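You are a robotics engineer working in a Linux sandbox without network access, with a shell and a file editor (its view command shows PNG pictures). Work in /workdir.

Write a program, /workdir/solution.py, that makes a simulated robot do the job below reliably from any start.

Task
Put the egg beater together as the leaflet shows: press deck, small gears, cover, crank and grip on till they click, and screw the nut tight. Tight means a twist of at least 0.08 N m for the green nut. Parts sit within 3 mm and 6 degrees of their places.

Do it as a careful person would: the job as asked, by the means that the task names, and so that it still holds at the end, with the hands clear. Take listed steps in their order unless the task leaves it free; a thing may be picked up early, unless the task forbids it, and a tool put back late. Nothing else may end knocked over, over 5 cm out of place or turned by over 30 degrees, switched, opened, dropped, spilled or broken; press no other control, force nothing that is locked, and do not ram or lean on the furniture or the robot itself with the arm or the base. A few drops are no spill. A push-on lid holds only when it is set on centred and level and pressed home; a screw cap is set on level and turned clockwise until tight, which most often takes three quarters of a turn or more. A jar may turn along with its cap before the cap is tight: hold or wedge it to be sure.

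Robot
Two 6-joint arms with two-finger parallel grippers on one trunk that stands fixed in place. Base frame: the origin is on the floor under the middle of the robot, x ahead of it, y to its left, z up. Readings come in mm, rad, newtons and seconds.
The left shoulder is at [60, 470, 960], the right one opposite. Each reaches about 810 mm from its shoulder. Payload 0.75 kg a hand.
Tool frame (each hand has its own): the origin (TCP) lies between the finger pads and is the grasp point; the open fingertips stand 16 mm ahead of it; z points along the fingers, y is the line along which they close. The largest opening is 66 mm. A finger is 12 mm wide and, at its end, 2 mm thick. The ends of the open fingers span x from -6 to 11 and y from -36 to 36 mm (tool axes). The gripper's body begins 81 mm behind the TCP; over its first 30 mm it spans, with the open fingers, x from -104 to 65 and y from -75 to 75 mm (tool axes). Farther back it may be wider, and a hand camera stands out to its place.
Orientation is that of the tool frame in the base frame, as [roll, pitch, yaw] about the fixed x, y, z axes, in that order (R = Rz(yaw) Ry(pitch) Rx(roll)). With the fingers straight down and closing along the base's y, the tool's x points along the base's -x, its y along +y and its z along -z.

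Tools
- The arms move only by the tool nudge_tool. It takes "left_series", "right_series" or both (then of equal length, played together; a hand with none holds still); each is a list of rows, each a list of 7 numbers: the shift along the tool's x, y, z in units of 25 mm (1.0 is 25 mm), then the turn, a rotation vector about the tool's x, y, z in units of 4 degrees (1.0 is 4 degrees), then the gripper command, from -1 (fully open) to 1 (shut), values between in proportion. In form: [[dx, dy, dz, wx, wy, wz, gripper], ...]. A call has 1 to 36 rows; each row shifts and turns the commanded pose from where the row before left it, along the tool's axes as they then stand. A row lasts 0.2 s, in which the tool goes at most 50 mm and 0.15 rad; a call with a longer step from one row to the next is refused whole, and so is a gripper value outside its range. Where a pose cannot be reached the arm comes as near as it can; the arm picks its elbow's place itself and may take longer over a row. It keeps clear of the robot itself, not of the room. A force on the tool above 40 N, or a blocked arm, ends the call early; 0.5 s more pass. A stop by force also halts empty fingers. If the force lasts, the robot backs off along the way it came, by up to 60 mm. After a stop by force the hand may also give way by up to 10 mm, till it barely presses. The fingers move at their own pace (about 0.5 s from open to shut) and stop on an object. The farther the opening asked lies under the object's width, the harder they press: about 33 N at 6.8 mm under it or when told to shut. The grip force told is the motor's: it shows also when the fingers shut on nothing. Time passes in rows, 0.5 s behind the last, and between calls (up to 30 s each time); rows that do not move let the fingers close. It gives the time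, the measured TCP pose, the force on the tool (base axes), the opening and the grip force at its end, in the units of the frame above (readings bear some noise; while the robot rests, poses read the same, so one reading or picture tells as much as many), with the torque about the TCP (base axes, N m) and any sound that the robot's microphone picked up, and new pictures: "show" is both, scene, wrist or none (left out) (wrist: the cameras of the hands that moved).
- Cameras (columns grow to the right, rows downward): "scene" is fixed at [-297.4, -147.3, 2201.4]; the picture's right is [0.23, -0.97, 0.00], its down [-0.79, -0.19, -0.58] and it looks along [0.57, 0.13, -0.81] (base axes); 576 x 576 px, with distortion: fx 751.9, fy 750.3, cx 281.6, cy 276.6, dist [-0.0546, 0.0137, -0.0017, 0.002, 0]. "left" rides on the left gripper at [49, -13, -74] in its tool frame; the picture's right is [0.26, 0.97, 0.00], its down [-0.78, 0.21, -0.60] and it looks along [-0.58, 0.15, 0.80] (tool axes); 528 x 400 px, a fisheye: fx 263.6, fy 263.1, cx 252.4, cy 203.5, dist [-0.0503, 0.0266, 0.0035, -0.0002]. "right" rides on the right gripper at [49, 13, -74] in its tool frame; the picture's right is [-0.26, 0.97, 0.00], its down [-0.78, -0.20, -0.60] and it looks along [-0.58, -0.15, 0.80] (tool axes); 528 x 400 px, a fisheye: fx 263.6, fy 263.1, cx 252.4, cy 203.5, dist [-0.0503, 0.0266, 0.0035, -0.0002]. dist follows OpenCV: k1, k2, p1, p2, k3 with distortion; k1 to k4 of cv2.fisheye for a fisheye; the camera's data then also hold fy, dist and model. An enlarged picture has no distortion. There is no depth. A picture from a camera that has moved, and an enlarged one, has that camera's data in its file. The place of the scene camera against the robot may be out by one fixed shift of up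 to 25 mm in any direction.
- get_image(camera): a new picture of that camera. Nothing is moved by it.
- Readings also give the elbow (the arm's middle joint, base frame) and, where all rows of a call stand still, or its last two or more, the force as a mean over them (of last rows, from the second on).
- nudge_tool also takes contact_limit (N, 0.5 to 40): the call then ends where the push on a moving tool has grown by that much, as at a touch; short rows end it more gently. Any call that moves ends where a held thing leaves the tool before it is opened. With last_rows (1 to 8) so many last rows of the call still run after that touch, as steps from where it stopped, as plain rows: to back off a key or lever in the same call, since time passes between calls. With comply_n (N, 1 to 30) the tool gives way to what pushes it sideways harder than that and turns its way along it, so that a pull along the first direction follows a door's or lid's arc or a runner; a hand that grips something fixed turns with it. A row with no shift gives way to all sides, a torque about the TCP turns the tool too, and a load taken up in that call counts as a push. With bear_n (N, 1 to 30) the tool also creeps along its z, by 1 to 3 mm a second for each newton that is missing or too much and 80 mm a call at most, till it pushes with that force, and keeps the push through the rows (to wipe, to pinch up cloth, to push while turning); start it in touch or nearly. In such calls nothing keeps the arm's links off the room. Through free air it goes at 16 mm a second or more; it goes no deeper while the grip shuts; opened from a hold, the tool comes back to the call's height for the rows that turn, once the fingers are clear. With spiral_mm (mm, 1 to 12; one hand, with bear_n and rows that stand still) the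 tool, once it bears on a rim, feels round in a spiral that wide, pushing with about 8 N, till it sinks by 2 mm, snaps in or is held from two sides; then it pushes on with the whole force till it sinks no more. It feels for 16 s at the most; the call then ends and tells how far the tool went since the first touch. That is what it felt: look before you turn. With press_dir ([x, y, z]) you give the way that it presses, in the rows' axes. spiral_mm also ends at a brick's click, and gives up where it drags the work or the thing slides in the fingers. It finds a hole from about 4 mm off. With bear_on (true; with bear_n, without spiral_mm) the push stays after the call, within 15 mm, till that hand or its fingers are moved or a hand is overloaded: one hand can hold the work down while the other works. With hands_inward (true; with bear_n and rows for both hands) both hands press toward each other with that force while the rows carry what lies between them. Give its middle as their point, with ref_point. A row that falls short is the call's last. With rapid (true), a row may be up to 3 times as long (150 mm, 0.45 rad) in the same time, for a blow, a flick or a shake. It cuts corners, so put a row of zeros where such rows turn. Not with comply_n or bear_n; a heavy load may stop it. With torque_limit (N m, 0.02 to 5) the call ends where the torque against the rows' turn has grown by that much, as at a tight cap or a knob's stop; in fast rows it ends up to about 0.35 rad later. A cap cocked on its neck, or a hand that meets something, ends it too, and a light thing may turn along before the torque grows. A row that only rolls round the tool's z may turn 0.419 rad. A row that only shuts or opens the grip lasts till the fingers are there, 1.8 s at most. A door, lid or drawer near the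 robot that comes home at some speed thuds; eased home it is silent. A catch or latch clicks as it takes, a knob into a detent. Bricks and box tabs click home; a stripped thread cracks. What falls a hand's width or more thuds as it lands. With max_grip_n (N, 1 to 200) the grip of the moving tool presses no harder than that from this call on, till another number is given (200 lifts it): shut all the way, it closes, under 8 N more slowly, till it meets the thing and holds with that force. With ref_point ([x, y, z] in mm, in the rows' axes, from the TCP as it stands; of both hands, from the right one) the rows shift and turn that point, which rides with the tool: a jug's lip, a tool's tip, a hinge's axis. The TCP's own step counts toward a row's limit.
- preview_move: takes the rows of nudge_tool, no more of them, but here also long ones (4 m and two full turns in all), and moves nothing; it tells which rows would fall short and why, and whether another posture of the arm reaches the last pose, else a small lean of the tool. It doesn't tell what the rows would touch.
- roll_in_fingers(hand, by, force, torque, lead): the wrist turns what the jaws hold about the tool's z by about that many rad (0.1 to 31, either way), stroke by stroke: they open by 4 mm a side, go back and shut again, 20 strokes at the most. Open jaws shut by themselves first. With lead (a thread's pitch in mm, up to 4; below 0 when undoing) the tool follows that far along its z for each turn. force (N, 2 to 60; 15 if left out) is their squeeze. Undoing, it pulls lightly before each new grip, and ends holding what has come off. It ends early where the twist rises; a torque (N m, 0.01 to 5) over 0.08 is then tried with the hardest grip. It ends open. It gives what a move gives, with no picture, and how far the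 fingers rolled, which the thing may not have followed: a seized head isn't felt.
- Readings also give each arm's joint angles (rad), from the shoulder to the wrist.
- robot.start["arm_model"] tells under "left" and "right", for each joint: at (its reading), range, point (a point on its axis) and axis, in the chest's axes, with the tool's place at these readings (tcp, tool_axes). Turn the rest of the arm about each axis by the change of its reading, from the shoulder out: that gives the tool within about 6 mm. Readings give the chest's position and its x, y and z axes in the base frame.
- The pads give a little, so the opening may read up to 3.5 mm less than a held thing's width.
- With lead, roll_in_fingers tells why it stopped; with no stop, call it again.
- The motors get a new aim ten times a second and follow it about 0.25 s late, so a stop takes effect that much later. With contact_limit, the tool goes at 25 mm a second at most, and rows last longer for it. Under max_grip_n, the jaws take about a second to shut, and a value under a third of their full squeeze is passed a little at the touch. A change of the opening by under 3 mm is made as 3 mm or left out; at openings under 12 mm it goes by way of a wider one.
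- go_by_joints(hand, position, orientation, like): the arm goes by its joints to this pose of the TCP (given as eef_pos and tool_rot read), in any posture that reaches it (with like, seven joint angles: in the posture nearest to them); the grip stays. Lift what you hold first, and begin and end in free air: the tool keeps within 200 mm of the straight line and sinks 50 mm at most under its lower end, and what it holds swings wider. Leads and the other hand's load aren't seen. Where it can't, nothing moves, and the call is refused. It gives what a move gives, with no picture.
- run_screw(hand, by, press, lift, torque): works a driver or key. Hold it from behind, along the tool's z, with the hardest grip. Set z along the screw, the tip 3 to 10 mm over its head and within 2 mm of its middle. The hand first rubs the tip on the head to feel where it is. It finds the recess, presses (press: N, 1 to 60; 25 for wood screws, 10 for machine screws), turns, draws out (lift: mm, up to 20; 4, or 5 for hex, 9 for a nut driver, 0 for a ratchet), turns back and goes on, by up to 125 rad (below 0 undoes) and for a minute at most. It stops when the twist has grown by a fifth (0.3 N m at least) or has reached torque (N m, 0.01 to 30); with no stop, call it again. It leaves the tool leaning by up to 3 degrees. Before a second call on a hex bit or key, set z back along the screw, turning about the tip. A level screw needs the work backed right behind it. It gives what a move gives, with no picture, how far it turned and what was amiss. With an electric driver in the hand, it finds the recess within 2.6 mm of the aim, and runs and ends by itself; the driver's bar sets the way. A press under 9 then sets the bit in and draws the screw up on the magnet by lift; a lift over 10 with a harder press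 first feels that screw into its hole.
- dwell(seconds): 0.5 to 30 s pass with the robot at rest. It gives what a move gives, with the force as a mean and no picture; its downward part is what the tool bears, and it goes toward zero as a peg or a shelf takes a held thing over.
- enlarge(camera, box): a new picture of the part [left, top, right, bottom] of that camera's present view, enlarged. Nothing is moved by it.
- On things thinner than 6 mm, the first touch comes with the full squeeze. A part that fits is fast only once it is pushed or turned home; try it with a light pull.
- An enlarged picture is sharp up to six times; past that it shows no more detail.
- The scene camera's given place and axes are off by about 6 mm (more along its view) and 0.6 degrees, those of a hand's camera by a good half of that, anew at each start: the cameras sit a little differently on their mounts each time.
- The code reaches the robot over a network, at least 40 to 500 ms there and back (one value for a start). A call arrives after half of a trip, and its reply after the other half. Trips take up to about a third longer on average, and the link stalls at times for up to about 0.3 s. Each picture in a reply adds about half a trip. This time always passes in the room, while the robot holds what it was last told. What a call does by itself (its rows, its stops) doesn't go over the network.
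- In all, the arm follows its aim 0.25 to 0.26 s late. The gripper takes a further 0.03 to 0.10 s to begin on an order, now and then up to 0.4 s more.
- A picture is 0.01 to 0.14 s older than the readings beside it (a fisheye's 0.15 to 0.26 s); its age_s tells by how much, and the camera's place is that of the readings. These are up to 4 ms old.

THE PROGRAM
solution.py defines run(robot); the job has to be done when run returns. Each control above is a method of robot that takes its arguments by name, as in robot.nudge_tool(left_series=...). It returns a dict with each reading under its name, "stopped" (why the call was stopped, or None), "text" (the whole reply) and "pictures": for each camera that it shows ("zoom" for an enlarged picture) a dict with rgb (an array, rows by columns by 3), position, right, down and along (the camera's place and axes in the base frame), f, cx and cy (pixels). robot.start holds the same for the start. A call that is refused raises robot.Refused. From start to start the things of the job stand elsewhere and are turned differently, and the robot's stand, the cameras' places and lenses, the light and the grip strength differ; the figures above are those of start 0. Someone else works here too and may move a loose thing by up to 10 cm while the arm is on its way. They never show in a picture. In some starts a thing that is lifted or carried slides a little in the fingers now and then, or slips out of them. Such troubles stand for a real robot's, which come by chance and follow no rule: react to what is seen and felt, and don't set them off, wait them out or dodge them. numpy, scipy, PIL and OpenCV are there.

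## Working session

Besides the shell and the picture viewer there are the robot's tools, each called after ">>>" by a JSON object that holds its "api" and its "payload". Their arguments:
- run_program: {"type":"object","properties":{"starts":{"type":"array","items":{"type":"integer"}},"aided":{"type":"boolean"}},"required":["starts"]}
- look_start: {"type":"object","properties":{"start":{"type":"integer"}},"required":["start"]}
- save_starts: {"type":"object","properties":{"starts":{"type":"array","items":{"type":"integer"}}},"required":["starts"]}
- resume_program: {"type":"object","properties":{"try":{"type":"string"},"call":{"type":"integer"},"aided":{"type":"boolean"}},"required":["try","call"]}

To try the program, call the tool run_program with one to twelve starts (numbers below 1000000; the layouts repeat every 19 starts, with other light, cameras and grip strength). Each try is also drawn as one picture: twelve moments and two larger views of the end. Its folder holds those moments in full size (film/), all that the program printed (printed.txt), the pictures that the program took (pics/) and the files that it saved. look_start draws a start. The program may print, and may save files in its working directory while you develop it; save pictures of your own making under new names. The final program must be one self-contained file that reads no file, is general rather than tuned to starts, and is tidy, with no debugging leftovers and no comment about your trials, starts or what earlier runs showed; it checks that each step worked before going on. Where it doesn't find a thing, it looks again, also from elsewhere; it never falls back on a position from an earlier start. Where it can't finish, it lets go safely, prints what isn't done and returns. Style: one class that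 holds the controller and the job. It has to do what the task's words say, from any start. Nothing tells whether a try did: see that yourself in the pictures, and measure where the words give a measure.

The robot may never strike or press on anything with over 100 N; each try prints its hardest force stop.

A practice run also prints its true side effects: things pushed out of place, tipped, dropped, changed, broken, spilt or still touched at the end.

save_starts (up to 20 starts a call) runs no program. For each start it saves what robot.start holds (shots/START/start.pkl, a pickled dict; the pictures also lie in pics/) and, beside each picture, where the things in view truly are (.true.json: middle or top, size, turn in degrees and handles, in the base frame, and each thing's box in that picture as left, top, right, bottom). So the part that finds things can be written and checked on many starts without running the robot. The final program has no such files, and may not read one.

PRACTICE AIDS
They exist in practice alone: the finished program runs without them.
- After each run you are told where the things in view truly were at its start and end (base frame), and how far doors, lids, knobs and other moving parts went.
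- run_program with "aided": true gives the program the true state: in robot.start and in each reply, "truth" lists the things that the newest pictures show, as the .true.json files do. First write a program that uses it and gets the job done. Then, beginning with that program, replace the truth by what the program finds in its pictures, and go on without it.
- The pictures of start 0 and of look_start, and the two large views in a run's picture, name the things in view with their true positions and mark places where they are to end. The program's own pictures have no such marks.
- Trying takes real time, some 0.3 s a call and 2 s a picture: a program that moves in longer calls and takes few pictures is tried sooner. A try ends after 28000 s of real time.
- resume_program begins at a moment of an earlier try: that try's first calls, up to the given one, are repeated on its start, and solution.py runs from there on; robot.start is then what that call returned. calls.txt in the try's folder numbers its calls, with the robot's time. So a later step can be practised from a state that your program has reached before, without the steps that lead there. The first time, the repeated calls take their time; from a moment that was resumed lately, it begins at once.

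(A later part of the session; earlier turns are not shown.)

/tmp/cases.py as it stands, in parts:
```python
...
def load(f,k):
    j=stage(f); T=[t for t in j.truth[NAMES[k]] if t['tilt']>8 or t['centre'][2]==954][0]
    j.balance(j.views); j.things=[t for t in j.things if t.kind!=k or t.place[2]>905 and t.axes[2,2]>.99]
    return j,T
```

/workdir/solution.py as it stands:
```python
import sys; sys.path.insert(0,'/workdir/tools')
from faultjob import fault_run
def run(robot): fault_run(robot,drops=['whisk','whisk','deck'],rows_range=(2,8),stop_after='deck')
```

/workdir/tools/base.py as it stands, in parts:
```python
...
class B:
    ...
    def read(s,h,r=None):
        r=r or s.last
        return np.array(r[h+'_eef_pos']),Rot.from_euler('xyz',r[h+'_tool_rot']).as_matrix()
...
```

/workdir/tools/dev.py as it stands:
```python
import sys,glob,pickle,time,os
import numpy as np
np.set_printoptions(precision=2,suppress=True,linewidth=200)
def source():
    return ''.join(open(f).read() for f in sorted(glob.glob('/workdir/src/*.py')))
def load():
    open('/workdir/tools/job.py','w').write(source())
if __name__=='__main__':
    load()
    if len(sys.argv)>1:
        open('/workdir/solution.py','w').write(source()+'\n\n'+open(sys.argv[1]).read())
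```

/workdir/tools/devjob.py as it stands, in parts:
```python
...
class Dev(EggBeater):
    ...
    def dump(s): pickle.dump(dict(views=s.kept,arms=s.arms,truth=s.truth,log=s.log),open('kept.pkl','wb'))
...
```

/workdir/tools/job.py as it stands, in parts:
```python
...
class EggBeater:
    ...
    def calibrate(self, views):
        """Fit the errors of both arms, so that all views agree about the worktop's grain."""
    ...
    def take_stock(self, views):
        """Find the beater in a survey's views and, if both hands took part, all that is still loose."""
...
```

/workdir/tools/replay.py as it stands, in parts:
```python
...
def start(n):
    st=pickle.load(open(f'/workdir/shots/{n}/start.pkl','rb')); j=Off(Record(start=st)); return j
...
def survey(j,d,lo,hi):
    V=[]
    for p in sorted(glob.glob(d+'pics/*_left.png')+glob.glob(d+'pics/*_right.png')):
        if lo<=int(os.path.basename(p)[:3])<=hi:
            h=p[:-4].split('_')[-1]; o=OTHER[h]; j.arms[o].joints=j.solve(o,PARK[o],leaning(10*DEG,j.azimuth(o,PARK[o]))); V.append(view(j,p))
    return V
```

```bash
cd /workdir; python3 tools/dev.py; python3 tools/final.py; cp solution.py tools/final_v3.py; rm -rf /tmp/src_v3; cp -r src /tmp/src_v3; python3 -c "import ast;ast.parse(open('solution.py').read())"; tail -32 solution.py
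```

```text
unused local search score
unused local strays total
lines 1914 long []
        self.persist(self.put_on, *self.every("drive"), (deck, 0))
        self.put_both_on(self.every("gear"), [(whisk, 0) for whisk in whisks])
        self.persist(self.put_on, *self.every("cover"), (deck, 0))
        self.persist(self.put_on, crank, (deck, 0))
        self.persist(self.put_on, *self.every("grip"), (crank, 50))
        self.persist(self.put_on, *self.every("nut"), (deck, 0))
        self.persist(self.tighten, *self.every("nut"), (deck, 0))

    def wind_up(self):
        """Put down whatever is still held, and draw both hands clear."""
        for hand, arm in self.arms.items():
            try:
                if arm.load is not None:
                    self.put_away(hand)
                self.park(hand)
            except Trouble as trouble:
                print(f"While clearing up, {trouble}.")

    def work(self):
        try:
            self.get_ready()
            self.assemble()
            print("The egg beater is together and its nut is tight.")
        except (Trouble, self.robot.Refused) as trouble:
            missing = [thing.kind for thing in self.parts if thing.kind != "rack" and not among(thing, self.built)]
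            print(f"Given up: {trouble}. Not put on: {', '.join(missing) or 'nothing'}. The nut is not tight.")
        finally:
            self.wind_up()


def run(robot):
    EggBeater(robot).work()
```

>>> {"api": "run_program", "payload": {"starts": [100,101,102,103,104,105]}}

```text
start 100: the program ran to its end; ended at 1965 s after 1275 calls; force stops 0; side effects: none; picture: runs/032_start100/film.png
truly, at the start (base frame, mm): beating jar middle [468.0, 81.0, 946.0], turned -163.0 degrees; beater whisk middle [296.0, 358.0, 968.0], turned -69.0 degrees; beater whisk middle [323.0, 287.0, 968.0], turned -69.0 degrees; drive gear middle [371.0, -268.0, 923.0], turned 130.0 degrees; gear deck middle [447.0, 277.0, 936.0], turned -97.0 degrees; small gear middle [472.0, -199.0, 909.0], turned 43.0 degrees; small gear middle [384.0, -206.0, 909.0], turned 44.0 degrees; gear cover middle [442.0, -105.0, 916.0], turned -111.0 degrees; crank arm middle [329.0, -52.0, 913.0], turned -114.0 degrees; crank grip middle [293.0, -178.0, 910.0], turned 149.0 degrees; green nut middle [301.0, 165.0, 908.0], turned -176.0 degrees; whisk rack middle [309.0, 322.0, 914.0], turned -69.0 degrees; back left burner knob middle [598.0, -492.0, 917.0], turned to 0.0 degrees (shut 0.0, open 180.0); oven mode dial middle [219.0, 70.0, 796.0], turned to 0.0 degrees (shut 0.0, open 270.0); oven temperature dial middle [219.0, -270.0, 796.0], turned to 0.0 degrees (shut 0.0, open 260.0); front left burner knob middle [658.0, -492.0, 917.0], turned to 0.0 degrees (shut 0.0, open 180.0)
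truly, at the end (base frame, mm): beating jar middle [459.0, 84.0, 946.0], turned -168.0 degrees; beater whisk middle [429.0, 79.0, 963.0], turned -97.0 degrees; drive gear middle [459.0, 84.0, 1021.0], turned 147.0 degrees; gear deck middle [459.0, 84.0, 1020.0], turned -168.0 degrees; gear cover middle [459.0, 84.0, 1015.0], turned -117.0 degrees; crank arm middle [444.0, 66.0, 1046.0], turned -129.0 degrees; crank grip middle [426.0, 44.0, 1056.0], turned -112.0 degrees; green nut middle [459.0, 84.0, 1053.0], turned -152.0 degrees; whisk rack middle [309.0, 322.0, 914.0], turned -69.0 degrees; oven temperature dial middle [219.0, -270.0, 796.0], turned to 0.0 degrees (shut 0.0, open 260.0); leaflet middle [494.0, 575.0, 1033.0], turned -22.0 degrees; back left burner knob middle [598.0, -492.0, 917.0], turned to 0.0 degrees (shut 0.0, open 180.0)
truly, parts that move: back left burner knob turns from 0 (shut) to 180 (open) degrees: 0 at the start, 0 to 0 on the way, 0 at the end; oven mode dial turns from 0 (shut) to 270 (open) degrees: 0 at the start, 0 to 0 on the way, 0 at the end; oven temperature dial turns from 0 (shut) to 260 (open) degrees: 0 at the start, 0 to 0 on the way, 0 at the end; front left burner knob turns from 0 (shut) to 180 (open) degrees: 0 at the start, 0 to 0 on the way, 0 at the end
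the crank is not where it should be; looking again
the crank is not where it should be; looking again
the grip does not go home; looking again
The egg beater is together and its nut is tight.

start 101: the program ran to its end; ended at 1223 s after 895 calls; force stops 0; side effects: none; picture: runs/032_start101/film.png
truly, at the start (base frame, mm): beating jar middle [433.0, -22.0, 946.0], turned -80.0 degrees; beater whisk middle [293.0, 206.0, 968.0], turned -101.0 degrees; beater whisk middle [279.0, 131.0, 968.0], turned -101.0 degrees; drive gear middle [312.0, -49.0, 923.0], turned 161.0 degrees; gear deck middle [418.0, 185.0, 936.0], turned 93.0 degrees; small gear middle [485.0, -215.0, 909.0], turned 35.0 degrees; small gear middle [398.0, -418.0, 909.0], turned -161.0 degrees; gear cover middle [375.0, -197.0, 916.0], turned 68.0 degrees; crank arm middle [280.0, 57.0, 913.0], turned 2.0 degrees; crank grip middle [274.0, -181.0, 910.0], turned -177.0 degrees; green nut middle [359.0, -313.0, 908.0], turned 57.0 degrees; whisk rack middle [286.0, 169.0, 914.0], turned -101.0 degrees; oven mode dial middle [219.0, -30.0, 796.0], turned to 0.0 degrees (shut 0.0, open 270.0); oven temperature dial middle [219.0, -370.0, 796.0], turned to 0.0 degrees (shut 0.0, open 260.0); front middle burner cap middle [675.0, -150.0, 924.0], turned -90.0 degrees; front middle burner crown middle [675.0, -150.0, 915.0], turned -90.0 degrees
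truly, at the end (base frame, mm): beating jar middle [432.0, -29.0, 946.0], turned -89.0 degrees; beater whisk middle [432.0, 1.0, 963.0], turned -108.0 degrees; beater whisk middle [433.0, -59.0, 963.0], turned -126.0 degrees; drive gear middle [432.0, -29.0, 1021.0], turned 144.0 degrees; gear deck middle [432.0, -29.0, 1020.0], turned 91.0 degrees; small gear middle [433.0, -59.0, 1007.0], turned 67.0 degrees; small gear middle [432.0, 1.0, 1007.0], turned -152.0 degrees; gear cover middle [432.0, -29.0, 1015.0], turned 80.0 degrees; crank arm middle [434.0, -6.0, 1046.0], turned 85.0 degrees; crank grip middle [436.0, 23.0, 1056.0], turned -155.0 degrees; green nut middle [432.0, -29.0, 1053.0], turned 58.0 degrees; whisk rack middle [285.0, 169.0, 914.0], turned -102.0 degrees; leaflet middle [490.0, 476.0, 1033.0], turned -23.0 degrees; oven temperature dial middle [219.0, -370.0, 796.0], turned to 0.0 degrees (shut 0.0, open 260.0)
truly, parts that move: oven mode dial turns from 0 (shut) to 270 (open) degrees: 0 at the start, 0 to 0 on the way, 0 at the end; oven temperature dial turns from 0 (shut) to 260 (open) degrees: 0 at the start, 0 to 0 on the way, 0 at the end; back left burner knob turns from 0 (shut) to 180 (open) degrees: 0 at the start, 0 to 0 on the way, 0 at the end; front left burner knob turns from 0 (shut) to 180 (open) degrees: 0 at the start, 0 to 0 on the way, 0 at the end
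The egg beater is together and its nut is tight.

start 102: the program ran to its end; ended at 1417 s after 951 calls; force stops 0; side effects: none; picture: runs/032_start102/film.png
truly, at the start (base frame, mm): beating jar middle [441.0, 91.0, 946.0], turned -173.0 degrees; beater whisk middle [313.0, 312.0, 968.0], turned -90.0 degrees; beater whisk middle [313.0, 236.0, 968.0], turned -90.0 degrees; drive gear middle [341.0, -50.0, 923.0], turned 3.0 degrees; gear deck middle [436.0, 247.0, 936.0], turned -91.0 degrees; small gear middle [400.0, -267.0, 909.0], turned 136.0 degrees; small gear middle [459.0, -249.0, 909.0], turned 158.0 degrees; gear cover middle [455.0, -103.0, 916.0], turned -48.0 degrees; crank arm middle [305.0, 153.0, 913.0], turned 80.0 degrees; crank grip middle [336.0, -326.0, 910.0], turned -56.0 degrees; green nut middle [312.0, -162.0, 908.0], turned 136.0 degrees; whisk rack middle [313.0, 274.0, 914.0], turned -90.0 degrees; oven mode dial middle [219.0, 20.0, 796.0], turned to 0.0 degrees (shut 0.0, open 270.0); leaflet middle [480.0, 525.0, 1033.0], turned -23.0 degrees; oven temperature dial middle [219.0, -320.0, 796.0], turned to 0.0 degrees (shut 0.0, open 260.0); front left burner cap middle [675.0, 190.0, 924.0], turned -90.0 degrees
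truly, at the end (base frame, mm): beating jar middle [431.0, 94.0, 946.0], turned -178.0 degrees; beater whisk middle [462.0, 94.0, 963.0], turned -105.0 degrees; beater whisk middle [402.0, 92.0, 963.0], turned -105.0 degrees; drive gear middle [432.0, 94.0, 1021.0], turned 15.0 degrees; gear deck middle [431.0, 94.0, 1020.0], turned -178.0 degrees; small gear middle [402.0, 92.0, 1007.0], turned 159.0 degrees; small gear middle [462.0, 94.0, 1007.0], turned -136.0 degrees; gear cover middle [431.0, 94.0, 1015.0], turned -33.0 degrees; crank arm middle [428.0, 70.0, 1046.0], turned -98.0 degrees; crank grip middle [424.0, 41.0, 1056.0], turned -113.0 degrees; green nut middle [431.0, 94.0, 1053.0], turned 145.0 degrees; whisk rack middle [313.0, 275.0, 914.0], turned -90.0 degrees; leaflet middle [480.0, 525.0, 1033.0], turned -23.0 degrees; oven temperature dial middle [219.0, -320.0, 796.0], turned to 0.0 degrees (shut 0.0, open 260.0); back left burner knob middle [598.0, -542.0, 917.0], turned to 0.0 degrees (shut 0.0, open 180.0)
truly, parts that move: oven mode dial turns from 0 (shut) to 270 (open) degrees: 0 at the start, 0 to 0 on the way, 0 at the end; oven temperature dial turns from 0 (shut) to 260 (open) degrees: 0 at the start, 0 to 0 on the way, 0 at the end; back left burner knob turns from 0 (shut) to 180 (open) degrees: 0 at the start, 0 to 0 on the way, 0 at the end; front left burner knob turns from 0 (shut) to 180 (open) degrees: 0 at the start, 0 to 0 on the way, 0 at the end; oven door turns from 0 (shut) to 88 (open) degrees: -0 at the start, -0 to -0 on the way, -0 at the end
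The egg beater is together and its nut is tight.

start 103: the program ran to its end; ended at 1741 s after 1104 calls; force stops 0; side effects: none; picture: runs/032_start103/film.png
truly, at the start (base frame, mm): beating jar middle [399.0, 4.0, 946.0], turned -85.0 degrees; beater whisk middle [300.0, 258.0, 968.0], turned -90.0 degrees; beater whisk middle [300.0, 182.0, 968.0], turned -90.0 degrees; drive gear middle [283.0, 100.0, 923.0], turned 6.0 degrees; gear deck middle [417.0, 214.0, 936.0], turned -91.0 degrees; small gear middle [289.0, -361.0, 909.0], turned -179.0 degrees; small gear middle [262.0, -177.0, 909.0], turned -30.0 degrees; gear cover middle [453.0, -385.0, 916.0], turned -157.0 degrees; crank arm middle [334.0, -143.0, 913.0], turned -20.0 degrees; crank grip middle [435.0, -210.0, 910.0], turned -33.0 degrees; green nut middle [317.0, -283.0, 908.0], turned 25.0 degrees; whisk rack middle [300.0, 220.0, 914.0], turned -90.0 degrees; oven mode dial middle [219.0, -30.0, 796.0], turned to 0.0 degrees (shut 0.0, open 270.0); oven temperature dial middle [219.0, -370.0, 796.0], turned to 0.0 degrees (shut 0.0, open 260.0); front middle burner cap middle [675.0, -150.0, 924.0], turned -90.0 degrees; front middle burner crown middle [675.0, -150.0, 915.0], turned -90.0 degrees
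truly, at the end (base frame, mm): beating jar middle [391.0, 9.0, 946.0], turned -87.0 degrees; beater whisk middle [393.0, -21.0, 963.0], turned -113.0 degrees; beater whisk middle [390.0, 39.0, 963.0], turned -93.0 degrees; drive gear middle [391.0, 9.0, 1021.0], turned -3.0 degrees; gear deck middle [391.0, 9.0, 1020.0], turned -88.0 degrees; gear cover middle [391.0, 9.0, 1015.0], turned -126.0 degrees; crank arm middle [394.0, -14.0, 1046.0], turned -84.0 degrees; crank grip middle [397.0, -43.0, 1056.0], turned -107.0 degrees; green nut middle [391.0, 9.0, 1053.0], turned 52.0 degrees; whisk rack middle [302.0, 221.0, 914.0], turned -90.0 degrees; leaflet middle [498.0, 474.0, 1033.0], turned -23.0 degrees; oven temperature dial middle [219.0, -370.0, 796.0], turned to 0.0 degrees (shut 0.0, open 260.0)
truly, parts that move: oven mode dial turns from 0 (shut) to 270 (open) degrees: 0 at the start, 0 to 0 on the way, 0 at the end; oven temperature dial turns from 0 (shut) to 260 (open) degrees: 0 at the start, 0 to 0 on the way, 0 at the end; back left burner knob turns from 0 (shut) to 180 (open) degrees: 0 at the start, 0 to 0 on the way, 0 at the end; front left burner knob turns from 0 (shut) to 180 (open) degrees: 0 at the start, 0 to 0 on the way, 0 at the end; oven door turns from 0 (shut) to 88 (open) degrees: -0 at the start, -0 to -0 on the way, -0 at the end
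the crank has slipped from the right hand; looking again
the crank has slipped from the right hand; looking again
The egg beater is together and its nut is tight.

start 104: the program ran to its end; ended at 1432 s after 882 calls; force stops 0; side effects: none; picture: runs/032_start104/film.png
truly, at the start (base frame, mm): beating jar middle [415.0, -58.0, 946.0], turned 100.0 degrees; beater whisk middle [306.0, 262.0, 968.0], turned -100.0 degrees; beater whisk middle [293.0, 187.0, 968.0], turned -100.0 degrees; drive gear middle [262.0, -230.0, 923.0], turned 89.0 degrees; gear deck middle [446.0, 209.0, 936.0], turned -20.0 degrees; small gear middle [454.0, -422.0, 909.0], turned -131.0 degrees; small gear middle [289.0, -122.0, 909.0], turned 76.0 degrees; gear cover middle [377.0, -231.0, 916.0], turned 89.0 degrees; crank arm middle [316.0, 70.0, 913.0], turned 166.0 degrees; crank grip middle [413.0, -320.0, 910.0], turned -7.0 degrees; green nut middle [481.0, -205.0, 908.0], turned -171.0 degrees; whisk rack middle [300.0, 225.0, 914.0], turned -100.0 degrees; oven mode dial middle [219.0, -30.0, 796.0], turned to 0.0 degrees (shut 0.0, open 270.0); oven temperature dial middle [219.0, -370.0, 796.0], turned to 0.0 degrees (shut 0.0, open 260.0); leaflet middle [490.0, 473.0, 1033.0], turned -20.0 degrees
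truly, at the end (base frame, mm): beating jar middle [414.0, -65.0, 946.0], turned 94.0 degrees; beater whisk middle [412.0, -35.0, 963.0], turned -127.0 degrees; beater whisk middle [416.0, -95.0, 963.0], turned -125.0 degrees; gear deck middle [414.0, -65.0, 1020.0], turned -87.0 degrees; small gear middle [416.0, -95.0, 1007.0], turned -90.0 degrees; gear cover middle [414.0, -65.0, 1015.0], turned 84.0 degrees; crank arm middle [407.0, -43.0, 1046.0], turned 106.0 degrees; crank grip middle [400.0, -15.0, 1056.0], turned -154.0 degrees; green nut middle [414.0, -65.0, 1053.0], turned -153.0 degrees; whisk rack middle [300.0, 225.0, 914.0], turned -101.0 degrees; leaflet middle [490.0, 473.0, 1033.0], turned -20.0 degrees; oven temperature dial middle [219.0, -370.0, 796.0], turned to 0.0 degrees (shut 0.0, open 260.0)
truly, parts that move: oven mode dial turns from 0 (shut) to 270 (open) degrees: 0 at the start, 0 to 0 on the way, 0 at the end; oven temperature dial turns from 0 (shut) to 260 (open) degrees: 0 at the start, 0 to 0 on the way, 0 at the end; back left burner knob turns from 0 (shut) to 180 (open) degrees: 0 at the start, 0 to 0 on the way, 0 at the end; front left burner knob turns from 0 (shut) to 180 (open) degrees: 0 at the start, 0 to 0 on the way, 0 at the end
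The egg beater is together and its nut is tight.

start 105: the program ran to its end; ended at 1233 s after 866 calls; force stops 0; side effects: none; picture: runs/032_start105/film.png
truly, at the start (base frame, mm): beating jar middle [468.0, 71.0, 946.0], turned -80.0 degrees; beater whisk middle [339.0, 292.0, 968.0], turned -79.0 degrees; beater whisk middle [353.0, 218.0, 968.0], turned -79.0 degrees; drive gear middle [438.0, -52.0, 923.0], turned 36.0 degrees; gear deck middle [490.0, 241.0, 936.0], turned -80.0 degrees; small gear middle [513.0, -82.0, 909.0], turned -128.0 degrees; small gear middle [356.0, 20.0, 909.0], turned -135.0 degrees; gear cover middle [492.0, -177.0, 916.0], turned 162.0 degrees; crank arm middle [340.0, 116.0, 913.0], turned 40.0 degrees; crank grip middle [374.0, -184.0, 910.0], turned -167.0 degrees; green nut middle [377.0, -307.0, 908.0], turned -141.0 degrees; whisk rack middle [346.0, 255.0, 914.0], turned -79.0 degrees; oven mode dial middle [269.0, 20.0, 796.0], turned to 0.0 degrees (shut 0.0, open 270.0); oven temperature dial middle [269.0, -320.0, 796.0], turned to 0.0 degrees (shut 0.0, open 260.0); leaflet middle [542.0, 524.0, 1033.0], turned -22.0 degrees
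truly, at the end (base frame, mm): beating jar middle [462.0, 78.0, 946.0], turned -88.0 degrees; beater whisk middle [463.0, 49.0, 963.0], turned -107.0 degrees; beater whisk middle [460.0, 108.0, 963.0], turned -89.0 degrees; drive gear middle [462.0, 78.0, 1021.0], turned 34.0 degrees; gear deck middle [462.0, 78.0, 1020.0], turned -88.0 degrees; small gear middle [463.0, 49.0, 1007.0], turned -71.0 degrees; small gear middle [460.0, 108.0, 1007.0], turned -148.0 degrees; gear cover middle [462.0, 78.0, 1015.0], turned 156.0 degrees; crank arm middle [464.0, 55.0, 1046.0], turned -85.0 degrees; crank grip middle [467.0, 26.0, 1056.0], turned -107.0 degrees; green nut middle [462.0, 78.0, 1053.0], turned -168.0 degrees; whisk rack middle [346.0, 254.0, 914.0], turned -80.0 degrees; oven temperature dial middle [269.0, -320.0, 796.0], turned to 0.0 degrees (shut 0.0, open 260.0); leaflet middle [542.0, 524.0, 1033.0], turned -22.0 degrees
truly, parts that move: oven mode dial turns from 0 (shut) to 270 (open) degrees: 0 at the start, 0 to 0 on the way, 0 at the end; oven temperature dial turns from 0 (shut) to 260 (open) degrees: 0 at the start, 0 to 0 on the way, 0 at the end; back left burner knob turns from 0 (shut) to 180 (open) degrees: 0 at the start, 0 to 0 on the way, 0 at the end; front left burner knob turns from 0 (shut) to 180 (open) degrees: 0 at the start, 0 to 0 on the way, 0 at the end
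The egg beater is together and its nut is tight.
```

```bash
cd /workdir; cmp solution.py tools/final_v3.py && echo same; ls runs/032_start100 | head; ls runs/032_start100/pics | wc -l; cat runs/032_start100/printed.txt; head -5 runs/032_start100/calls.txt | cut -c1-200; cat tools/replay.py
```

```text
same
calls.txt
film
film.png
pics
printed.txt
solution.py
326
the crank is not where it should be; looking again
the crank is not where it should be; looking again
the grip does not go home; looking again
The egg beater is together and its nut is tight.
1 0.9 s go_by_joints
2 1.9 s go_by_joints
3 3.9 s nudge_tool
4 6.5 s nudge_tool
5 8.9 s nudge_tool
"""rebuild views of a run of the final file from its saved pictures (joints by IK from the camera's given pose)"""
import sys,json,os; sys.path.insert(0,'/workdir/tools')
from devjob import *
class Off(Dev):
    def show(s,tag,views,things,found):
        print(tag,things[0].kind,fmt(things[0].place),'tilt',fmt(things[0].axes[:2,2]/DEG),'yaw',round(bearing(things[0].axes[:,0])/DEG,1),'found',' '.join('%d/%d'%tuple(x) for x in np.reshape(found,(-1,2))))
def start(n):
    st=pickle.load(open(f'/workdir/shots/{n}/start.pkl','rb')); j=Off(Record(start=st)); return j
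def joints_of(j,hand,d):
    A=square_up(np.c_[d['right'],d['down'],d['along']]); m=j.arms[hand].mount; R=A@m[1].T; p=np.array(d['position'])-R@m[0]
    e=j.arms[hand].errors; j.arms[hand].errors=0*e; q=j.posture(hand,p,R,-1); j.arms[hand].errors=e
    return None if q is None else j.inverse(hand,p,R,q,j.forward)
def view(j,path,hand=None,opening=66,other=None):
    d=json.load(open(path[:-4]+'.json')); hand=hand or path[:-4].split('_')[-1]; q=joints_of(j,hand,d)
    j.arms[hand].joints=q; j.reading[hand+'_grip_width']=opening
    d['rgb']=np.array(Image.open(path).convert('RGB'))
    if 'zoom' in path: d['dist']=None
    v=EggBeater.make_view(j,hand,dict(text='',pictures={hand:d})); return v
def survey(j,d,lo,hi):
    V=[]
    for p in sorted(glob.glob(d+'pics/*_left.png')+glob.glob(d+'pics/*_right.png')):
        if lo<=int(os.path.basename(p)[:3])<=hi:
            h=p[:-4].split('_')[-1]; o=OTHER[h]; j.arms[o].joints=j.solve(o,PARK[o],leaning(10*DEG,j.azimuth(o,PARK[o]))); V.append(view(j,p))
    return V
```

View /workdir/runs/032_start100/film.png

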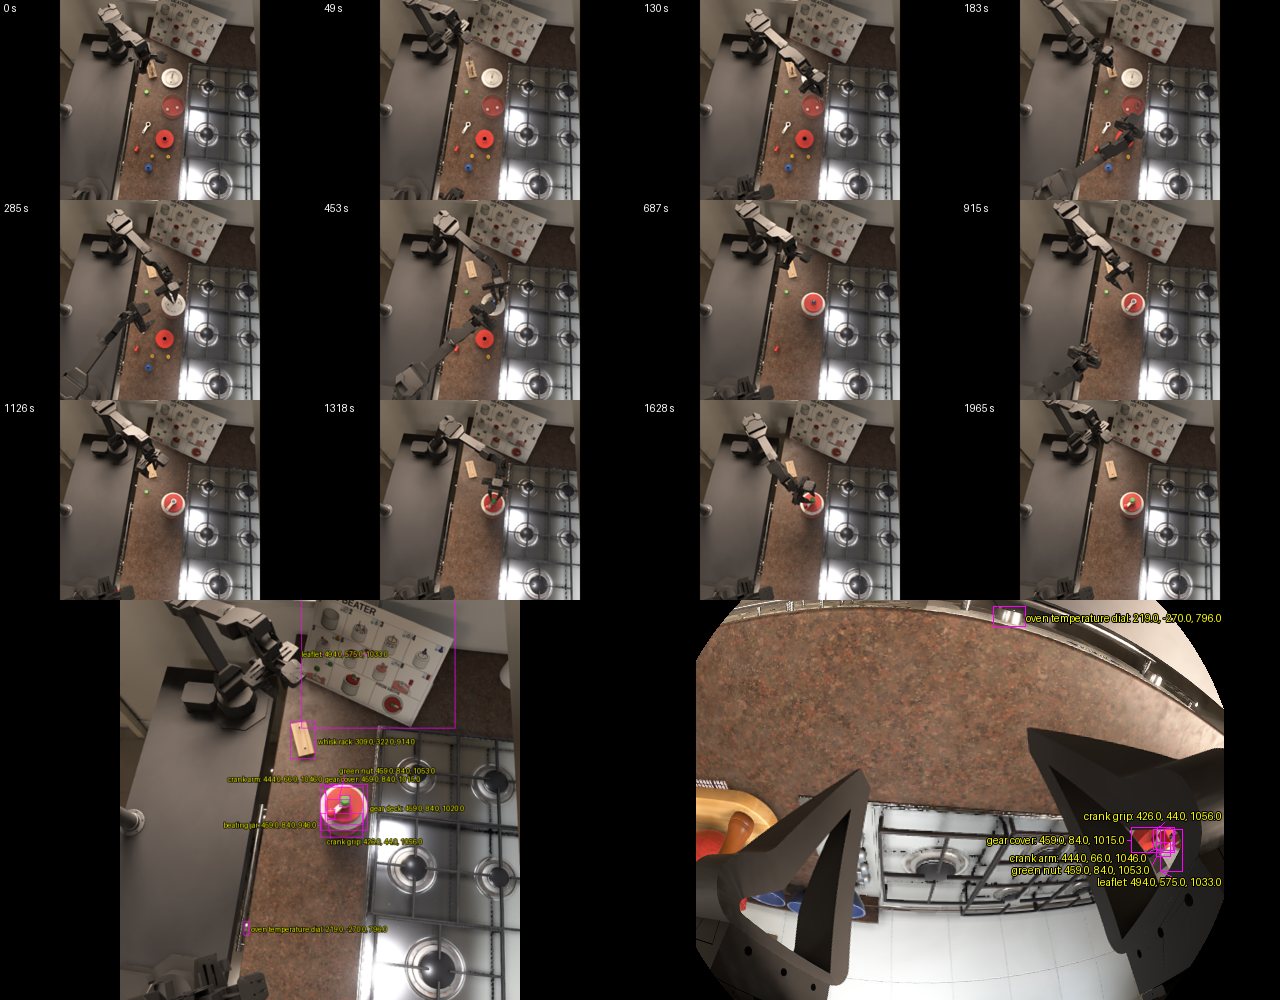

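```bash
cd /workdir; ls runs/032_start100/pics/*.png | xargs -n1 basename | tr '\n' ' ' | sed 's/.png//g'; echo; ls runs/032_start103/pics/*.png | xargs -n1 basename | tr '\n' ' ' | sed 's/.png//g'; echo; cat tools/mont.py; ls -la --time-style=full-iso runs/032_start10*/printed.txt | awk '{print $7,$9}'
```

```text
000_left 000_right 000_scene 008_left 012_left 016_left 019_left 023_left 027_left 031_left 034_left 039_right 043_right 047_right 050_right 054_right 058_right 061_right 068_zoom 089_zoom 090_zoom 095_zoom 097_zoom 1009_zoom 1028_zoom 1047_zoom 1063_zoom 1083_zoom 1099_zoom 1122_zoom 1138_zoom 1156_zoom 1171_zoom 117_zoom 1187_zoom 118_zoom 1203_zoom 1218_zoom 1236_zoom 123_zoom 1257_zoom 1273_zoom 1288_zoom 1311_zoom 1329_zoom 139_zoom 140_zoom 144_zoom 145_zoom 171_zoom 172_zoom 176_zoom 193_zoom 194_zoom 200_zoom 201_zoom 224_zoom 225_zoom 230_zoom 247_zoom 248_zoom 251_zoom 252_zoom 284_zoom 285_zoom 292_zoom 307_zoom 308_zoom 312_zoom 313_zoom 337_zoom 338_zoom 342_zoom 364_zoom 365_zoom 373_zoom 374_zoom 391_zoom 392_zoom 399_zoom 412_zoom 413_zoom 417_zoom 418_zoom 445_zoom 446_zoom 451_zoom 469_zoom 470_zoom 477_left 481_left 486_left 490_left 494_left 498_left 502_left 506_left 515_zoom 516_zoom 523_left 527_left 531_left 535_left 540_left 544_left 548_left 552_left 570_zoom 583_zoom 584_zoom 589_zoom 590_zoom 616_zoom 617_zoom 623_zoom 637_zoom 638_zoom 642_zoom 643_zoom 664_zoom 665_zoom 668_zoom 669_zoom 682_zoom 683_zoom 692_zoom 693_zoom 715_zoom 716_zoom 723_zoom 724_zoom 742_zoom 743_zoom 749_zoom 750_zoom 779_left 783_left 787_left 792_left 796_left 800_left 804_left 808_left 816_zoom 817_zoom 822_zoom 823_zoom 848_zoom 849_zoom 853_zoom 874_zoom 875_zoom 877_zoom 878_zoom 895_zoom 896_zoom 901_zoom 903_zoom 920_zoom 935_zoom 955_zoom 977_zoom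 992_zoom 
000_left 000_right 000_scene 008_left 012_left 016_left 019_left 023_left 027_left 030_left 034_left 039_right 043_right 046_right 050_right 054_right 058_right 061_right 068_zoom 083_zoom 084_zoom 087_zoom 088_zoom 1003_zoom 1024_zoom 1045_zoom 1068_zoom 1094_zoom 110_zoom 1114_zoom 111_zoom 1135_zoom 1154_zoom 116_zoom 132_zoom 133_zoom 136_zoom 137_zoom 155_zoom 156_zoom 161_zoom 176_zoom 177_zoom 181_zoom 182_zoom 208_zoom 209_zoom 216_zoom 231_zoom 232_zoom 238_zoom 239_zoom 270_zoom 271_zoom 278_zoom 296_zoom 297_zoom 302_zoom 303_zoom 324_zoom 325_zoom 329_zoom 344_zoom 345_zoom 348_zoom 349_zoom 378_zoom 379_zoom 383_zoom 397_zoom 398_zoom 401_zoom 402_zoom 436_zoom 437_zoom 442_zoom 456_left 461_left 465_left 469_left 473_left 477_left 481_left 485_left 491_right 495_right 499_right 503_right 507_right 511_right 516_right 521_zoom 541_left 545_left 549_left 554_left 558_left 562_left 566_left 570_left 575_right 579_right 584_right 588_right 592_right 596_right 600_right 606_zoom 617_zoom 618_zoom 621_zoom 622_zoom 648_zoom 649_zoom 653_zoom 666_zoom 667_zoom 672_zoom 673_zoom 684_zoom 685_zoom 688_zoom 689_zoom 720_zoom 721_zoom 725_zoom 739_zoom 740_zoom 743_zoom 744_zoom 760_zoom 761_zoom 767_zoom 769_zoom 791_zoom 812_zoom 836_zoom 856_zoom 876_zoom 895_zoom 916_zoom 935_zoom 958_zoom 979_zoom 
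import sys
from PIL import Image
def mont(files, out, cols=3, size=None):
    ims=[Image.open(f).convert('RGB') if isinstance(f,str) else Image.fromarray(f) for f in files]
    if size: ims=[im.resize((size,int(im.height*size/im.width)),Image.LANCZOS) for im in ims]
    w=max(i.width for i in ims); h=max(i.height for i in ims)
    rows=(len(ims)+cols-1)//cols
    M=Image.new('RGB',(w*cols,h*rows))
    for k,im in enumerate(ims): M.paste(im,((k%cols)*w,(k//cols)*h))
    M.save(out)
if __name__=='__main__':
    out=sys.argv[1]; cols=int(sys.argv[2]); size=int(sys.argv[3]) or None
    mont(sys.argv[4:],out,cols,size)
04:22:58.389999577 runs/032_start100/printed.txt
04:00:32.898060002 runs/032_start101/printed.txt
04:06:37.202043641 runs/032_start102/printed.txt
04:15:15.338020372 runs/032_start103/printed.txt
04:07:35.362041029 runs/032_start104/printed.txt
04:02:30.834054705 runs/032_start105/printed.txt
```

```bash
cd /workdir/runs/032_start100/pics; python3 /workdir/tools/mont.py /tmp/m1.png 5 256 451_zoom.png 469_zoom.png 470_zoom.png 515_zoom.png 516_zoom.png 570_zoom.png 583_zoom.png 584_zoom.png 616_zoom.png 617_zoom.png; python3 /workdir/tools/mont.py /tmp/m2.png 6 212 637_zoom.png 638_zoom.png 642_zoom.png 643_zoom.png 668_zoom.png 669_zoom.png 692_zoom.png 693_zoom.png 723_zoom.png 724_zoom.png 749_zoom.png 750_zoom.png 816_zoom.png 817_zoom.png 822_zoom.png 823_zoom.png 848_zoom.png 849_zoom.png
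```

```text
(no output)
```

View /tmp/m1.png

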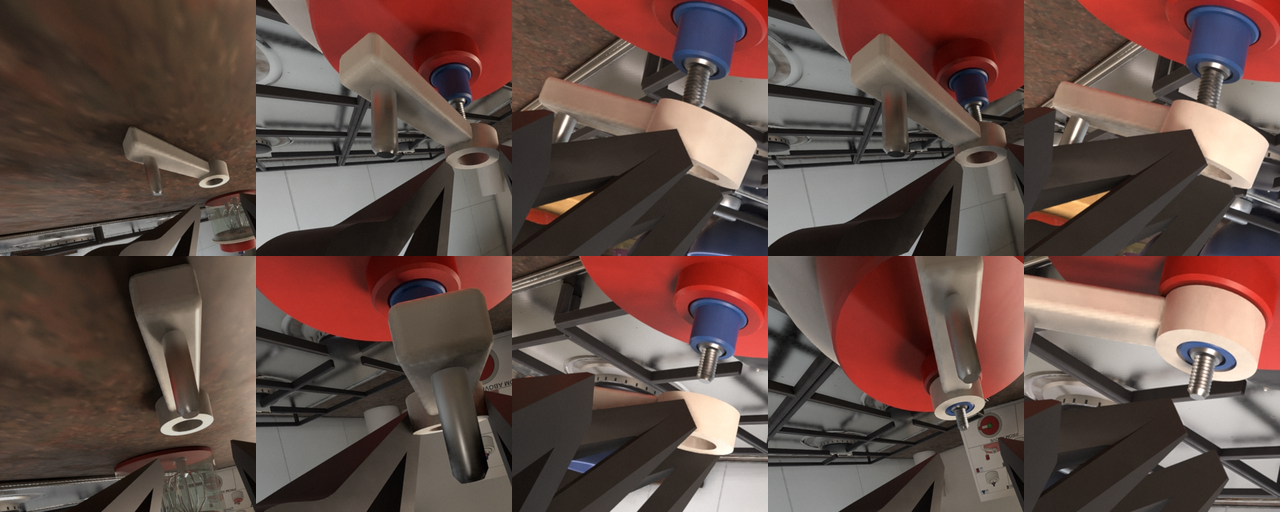

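View /tmp/m2.png

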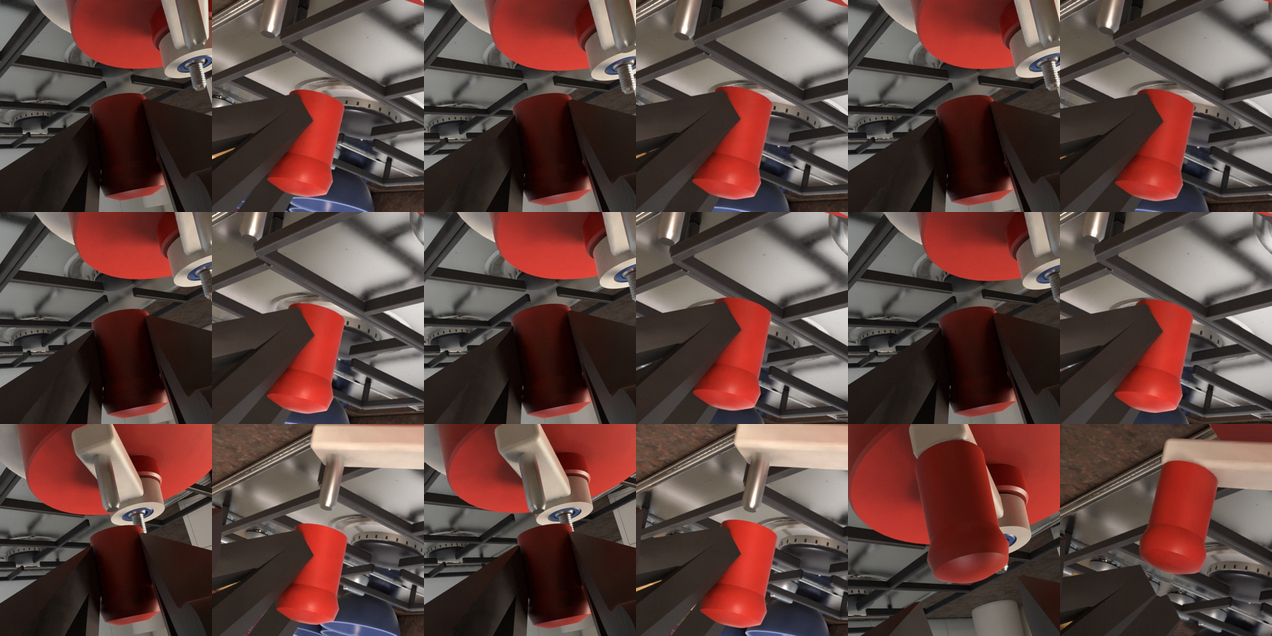

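>>> {"api": "save_starts", "payload": {"starts": [100]}}

```text
shots/100: start.pkl, pics/000_scene.true.json, pics/000_right.true.json, pics/000_left.true.json
```

```bash
cd /workdir; cat tools/devjob.py | head -90; cat runs/032_start100/pics/583_zoom.json; echo; sed -n 545,625p runs/032_start100/calls.txt | tr '\n' ';' | sed 's/ s / /g; s/nudge_tool/n/g'
```

```text
from dev import *; from job import *
from PIL import Image
import copy,traceback
NAMES=dict(drive='drive gear',gear='small gear',grip='crank grip',nut='green nut',cover='gear cover',crank='crank arm',deck='gear deck',whisk='beater whisk',jar='beating jar',rack='whisk rack')
class Dev(EggBeater):
    """dev helpers: keep views, checkpoint state for resume"""
    def __init__(s,robot):
        s.calls=0; s.kept=[]; s.raw=robot; s.log=[]; s.nshow=0; outer=s
        class W:
            start=robot.start; Refused=getattr(robot,'Refused',Exception)
            def __getattr__(w,n):
                def f(**k):
                    outer.calls+=1; r=getattr(robot,n)(**k)
                    if 'truth' in r: outer.note_truth(r['truth'])
                    return r
                return f
        s.truth={}
        if robot.start.get('clock',1)==0: super().__init__(W())
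        else: s.robot=W()
        if 'truth' in robot.start: s.note_truth(robot.start['truth'])
    def note_truth(s,T):
        for n in {t['name'] for t in T}:
            new=[t for t in T if t['name']==n]
            if n in('small gear','beater whisk') and len(new)==1 and len(s.truth.get(n,[]))==2:
                old=s.truth[n]; k=int(np.argmin([np.linalg.norm(np.subtract(o['centre'],new[0]['centre'])) for o in old])); old[k]=new[0]
            else: s.truth[n]=new
    def make_view(s,hand,reply):
        v=super().make_view(hand,reply); (p,)=reply['pictures'].values(); v.given=(p['position'],np.c_[p['right'],p['down'],p['along']],*s.read_pose(hand))
        return v
    def take(s,r):
        n=len(s.sounds); super().take(r)
        for x in s.sounds[n:]: print('   SOUND',s.calls,x)
        if getattr(s,'verbose',0): print('     TEXT',[l for l in r['text'].splitlines() if not l.startswith(('left_','right_','chest','clock'))])
        if r['stopped']: print('   STOPPED',s.calls,r['stopped'])
        for h in HANDS:
            a=s.arms[h]
            if a.command is not None: s.log.append((s.calls,h,s.joints(h),a.command.copy(),np.r_[r[h+'_wrist_force'],r[h+'_wrist_torque']]))
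    def from_truth(s):
        s.things=[]
        for kind,n in NAMES.items():
            for t in s.truth[n]:
                c=np.array(t['centre']); yaw=t['yaw']*DEG
                R=turn([0,0,yaw]); p=np.array([c[0],c[1],t['foot_top_z'][0]])
                if kind=='crank': p-=23*R[:,0]
                if kind=='grip': R=turn([0,0,yaw-100*DEG])@turn([0,87*DEG,0]); p=c-15*R[:,2]
                s.things.append(part(kind,p,R))
        s.built=s.things[:0]+[s.get('jar')]; d=s.get('deck').place
        s.area=Record(back=max(t.place[0]+SHAPES[t.kind].bulk[-1][1] for t in s.things)+10,left=d[1]+.4*d[0]+140,front=min(t.place[0] for t in s.things)-50)
    def get(s,kind,k=0): return [t for t in getattr(s,'parts',s.things) if t.kind==kind][k]
    def keep(s,tag,v):
        v.tag=tag; v.tool=s.pose(v.hand); s.kept.append(v); Image.fromarray(v.rgb).save(f'k{len(s.kept)-1:03d}_{tag}.png'); return v
    def show(s,tag,views,things,found):
        name=f's{s.nshow:03d}_{tag}_{things[0].kind}'; s.nshow+=1
        print(f'[{s.calls}]',name,fmt(things[0].place),'tilt',fmt(things[0].axes[:2,2]/DEG),'yaw',round(bearing(things[0].axes[:,0])/DEG,1),'found',' '.join('%d/%d'%tuple(x) for x in np.reshape(found,(-1,2))))
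        if not views: return
        mont([overlay(v,things,s.things,k=1.5) for v in views],name+'.jpg',len(views))
        pickle.dump(dict(views=[Record(**{k:x for k,x in vars(v).items() if k!='gradients'}) for v in views],things=s.things,shown=things,built=s.built,arms=s.arms),open(name+'.pkl','wb'))
    def trace(s,tag,hand,place,axes,push=0):
        a=s.arms[hand]; pt=a.hold[0] if a.load is not None else np.zeros(3); d,w=s.miss(hand,place,axes,pt)
        print(f'  {tag}{s.calls}',fmt(-d),'r',fmt(-w/DEG),'P%.0f'%push,'F',fmt(s.reading[hand+'_wrist_force'],0))
    def dump(s): pickle.dump(dict(views=s.kept,arms=s.arms,truth=s.truth,log=s.log),open('kept.pkl','wb'))
    def checkpoint(s,name):
        print('CHECKPOINT',name,'call',s.calls)
        pickle.dump({k:v for k,v in vars(s).items() if k not in('robot','raw','kept','log')},open(f'cp_{name}.pkl','wb'))
    def restore(s,path):
        vars(s).update(pickle.load(open(path,'rb')))
        for h,a in s.arms.items():
            if a.play[0,1]>1.2*DEG: a.play=PLAY.copy()
            if not hasattr(a,'joints'):
                n=int(path.split('_start')[1].split('/')[0]); st=pickle.load(open(f'/workdir/shots/{n}/start.pkl','rb')); r=s.reading; s.reading=st; m=s.make_arm(h).mount; s.reading=r
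                a.errors[12:15]+=a.mount[0]-m[0]; a.errors[15:18]+=turn_of(a.mount[1]@m[1].T); a.mount=m
        for t in s.things: vars(t).setdefault('covered',False)
        if getattr(s,'raw',None) is not None and 'left_joint angles' in s.raw.start: s.reading=s.raw.start
        n=len(s.sounds); EggBeater.take(s,s.reading); del s.sounds[n:]
def fmt(v,n=1): return ' '.join(f'{x:.{n}f}' for x in v)
def ball(c,r): return np.asarray(c,float)+r*np.r_[np.eye(3),-np.eye(3)]
def overlay(v,things,scene=None,k=2,flip=True):
    im=cv2.resize(v.rgb,None,fx=k,fy=k,interpolation=cv2.INTER_CUBIC)
    for i,t in enumerate(things):
        pts,px,n=visible_edges(v,t,scene or things)
        for p in px: cv2.circle(im,tuple(int(x) for x in np.round(((p+.5)*k-.5)*8)),7,(0,255,255) if i==0 else (255,0,255),-1,cv2.LINE_AA,3)
    return np.ascontiguousarray(im[::-1,::-1]) if flip and v.hand!='scene' else im
from mont import mont
def say_truth(j,*kinds):
    for k in kinds:
        for t in j.truth[NAMES[k]]: print('   TRUE',k,t['centre'],t['foot_top_z'],t['yaw'])
def _done(s,t):
    print('DONE',t.kind,'clock',s.reading['clock'],'calls',s.calls); say_truth(s,t.kind,'jar')
Dev.trace_done=_done
def _trouble(s):
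{"position": [416.9, 2.0, 1079.3], "right": [-0.8653, 0.477, 0.1535], "down": [0.1457, -0.0537, 0.9879], "along": [0.4796, 0.8773, -0.0231], "f": 541.8, "cx": 409.6, "cy": 417.0, "age_s": 0.166}
545 877.5 n;546 878.5 n;547 879.6 n;548 880.6 n;549 881.6 n;550 882.6 n;551 883.6 n;552 884.6 n;553 885.6 n;554 886.5 n;555 887.5 n;556 888.5 n;557 889.5 n;558 890.5 n;559 891.5 n;560 892.4 n;561 893.4 n;562 894.4 n;563 895.5 n;564 896.9 n;565 898.9 n;566 899.1 enlarge;567 899.5 enlarge;568 914.9 n;569 916.0 n;570 917.0 go_by_joints;571 919.5 n;572 919.9 enlarge;573 922.0 n;574 923.0 n;575 923.9 n;576 924.9 n;577 926.3 n;578 927.9 n;579 937.0 n;580 939.0 n;581 940.0 go_by_joints;582 940.9 n;583 943.2 n;584 944.2 go_by_joints;585 945.2 n;586 945.4 enlarge;587 945.8 enlarge;588 949.7 n;589 950.7 n;590 951.7 n;591 952.0 enlarge;592 952.4 enlarge;593 955.9 n;594 956.9 n;595 957.8 n;596 958.8 n;597 959.8 n;598 960.8 n;599 961.8 n;600 962.7 n;601 963.7 n;602 964.7 n;603 965.7 n;604 966.7 n;605 967.6 n;606 968.6 n;607 969.6 n;608 970.6 n;609 971.6 n;610 972.6 n;611 975.0 n;612 975.2 enlarge;613 975.7 enlarge;614 979.4 n;615 980.4 n;616 980.6 enlarge;617 981.0 enlarge;618 984.9 n;619 985.9 n;620 986.8 n;621 987.9 n;622 988.9 n;623 989.9 n;624 990.9 n;625 991.8 n;
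```

```bash
cd /workdir; export OMP_NUM_THREADS=1; cat > /tmp/r100.py <<'EOF'
import sys; sys.path.insert(0,'/workdir/tools')
from replay import *
d='/workdir/runs/032_start100/'
j=start(100); V=survey(j,d,8,61); j.calibrate(V); j.take_stock(V)
pickle.dump(vars(j)|{'robot':None,'raw':None},open('/tmp/j100.pkl','wb'))
for n in (570,583,584,589,590,616,617,637,638):
    dd=json.load(open(d+f'pics/{n}_zoom.json')); print(n,dd['position'],dd['along'])
EOF
time python3 /tmp/r100.py 2>&1 | tail -25
```

```text
calibrated: shared 1316 all 4690 median 0.42
pin jar 463.3 89.9 900.3 tilt 0.0 0.0 yaw 0.5 found 146/305 185/323 205/321 174/313 155/228 131/228 173/285
pin jar 463.2 89.9 900.3 tilt 0.0 0.0 yaw 18.3 found 172/305 209/322 228/325 194/314 170/213 154/230 179/284
pin deck 438.8 286.1 900.4 tilt 0.0 0.0 yaw -2.4 found 167/228 198/255 170/219 175/233 173/216
pin cover 439.5 -96.4 899.9 tilt 0.0 0.0 yaw 0.5 found 219/227 173/196 164/190 188/209 174/191 123/142
pin rack 300.2 329.3 899.9 tilt 0.0 0.0 yaw -68.4 found 45/51 44/50 57/63 46/49 48/53
pin crank 334.5 -24.4 899.9 tilt 0.0 0.0 yaw -113.2 found 33/46 74/82 57/81 65/76 55/74 25/32 43/63
pin drive 371.0 -260.3 900.1 tilt 0.0 0.0 yaw 0.0 found 89/118 70/95 29/46
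pin gear 471.1 -190.3 900.0 tilt 0.0 0.0 yaw 0.1 found 41/44 25/35 27/37 28/34 20/30 5/16
pin gear 383.0 -198.3 900.0 tilt 0.0 0.0 yaw -0.0 found 33/45 22/35 19/31
pin nut 294.6 172.0 900.1 tilt 0.0 0.0 yaw -2.3 found 34/59 34/59 37/62 35/53 35/54 26/44 27/40
pin grip 292.4 -165.2 900.0 tilt 0.0 0.0 yaw -0.4 found 20/50 16/46 16/41 11/38
pin grip 296.0 -157.2 909.2 tilt -17.6 -54.4 yaw -107.9 found 37/54 32/45 30/39 28/41
pin whisk 286.7 364.4 913.9 tilt 0.0 0.0 yaw -67.5 found 82/129 82/139 83/141
pin whisk 314.5 293.6 914.0 tilt 0.0 0.0 yaw -68.5 found 88/145 74/145 75/145 87/134
570 [308.1, -111.2, 938.5] [0.4375, 0.8992, -0.0029]
583 [416.9, 2.0, 1079.3] [0.4796, 0.8773, -0.0231]
584 [339.2, 199.2, 1126.0] [0.8247, -0.5635, -0.0494]
589 [419.2, 0.9, 1073.6] [0.4708, 0.8821, -0.0197]
590 [339.9, 198.8, 1127.8] [0.8253, -0.5629, -0.0452]
616 [419.7, 0.9, 1076.1] [0.4725, 0.8808, -0.0305]
617 [341.0, 198.4, 1128.1] [0.8258, -0.5622, -0.0446]
637 [392.2, -35.8, 1090.9] [0.7298, 0.6771, -0.0942]
638 [368.5, 172.7, 1134.4] [0.6839, -0.7288, -0.0329]
real	0m33.314s
user	0m32.782s
sys	0m0.487s
```

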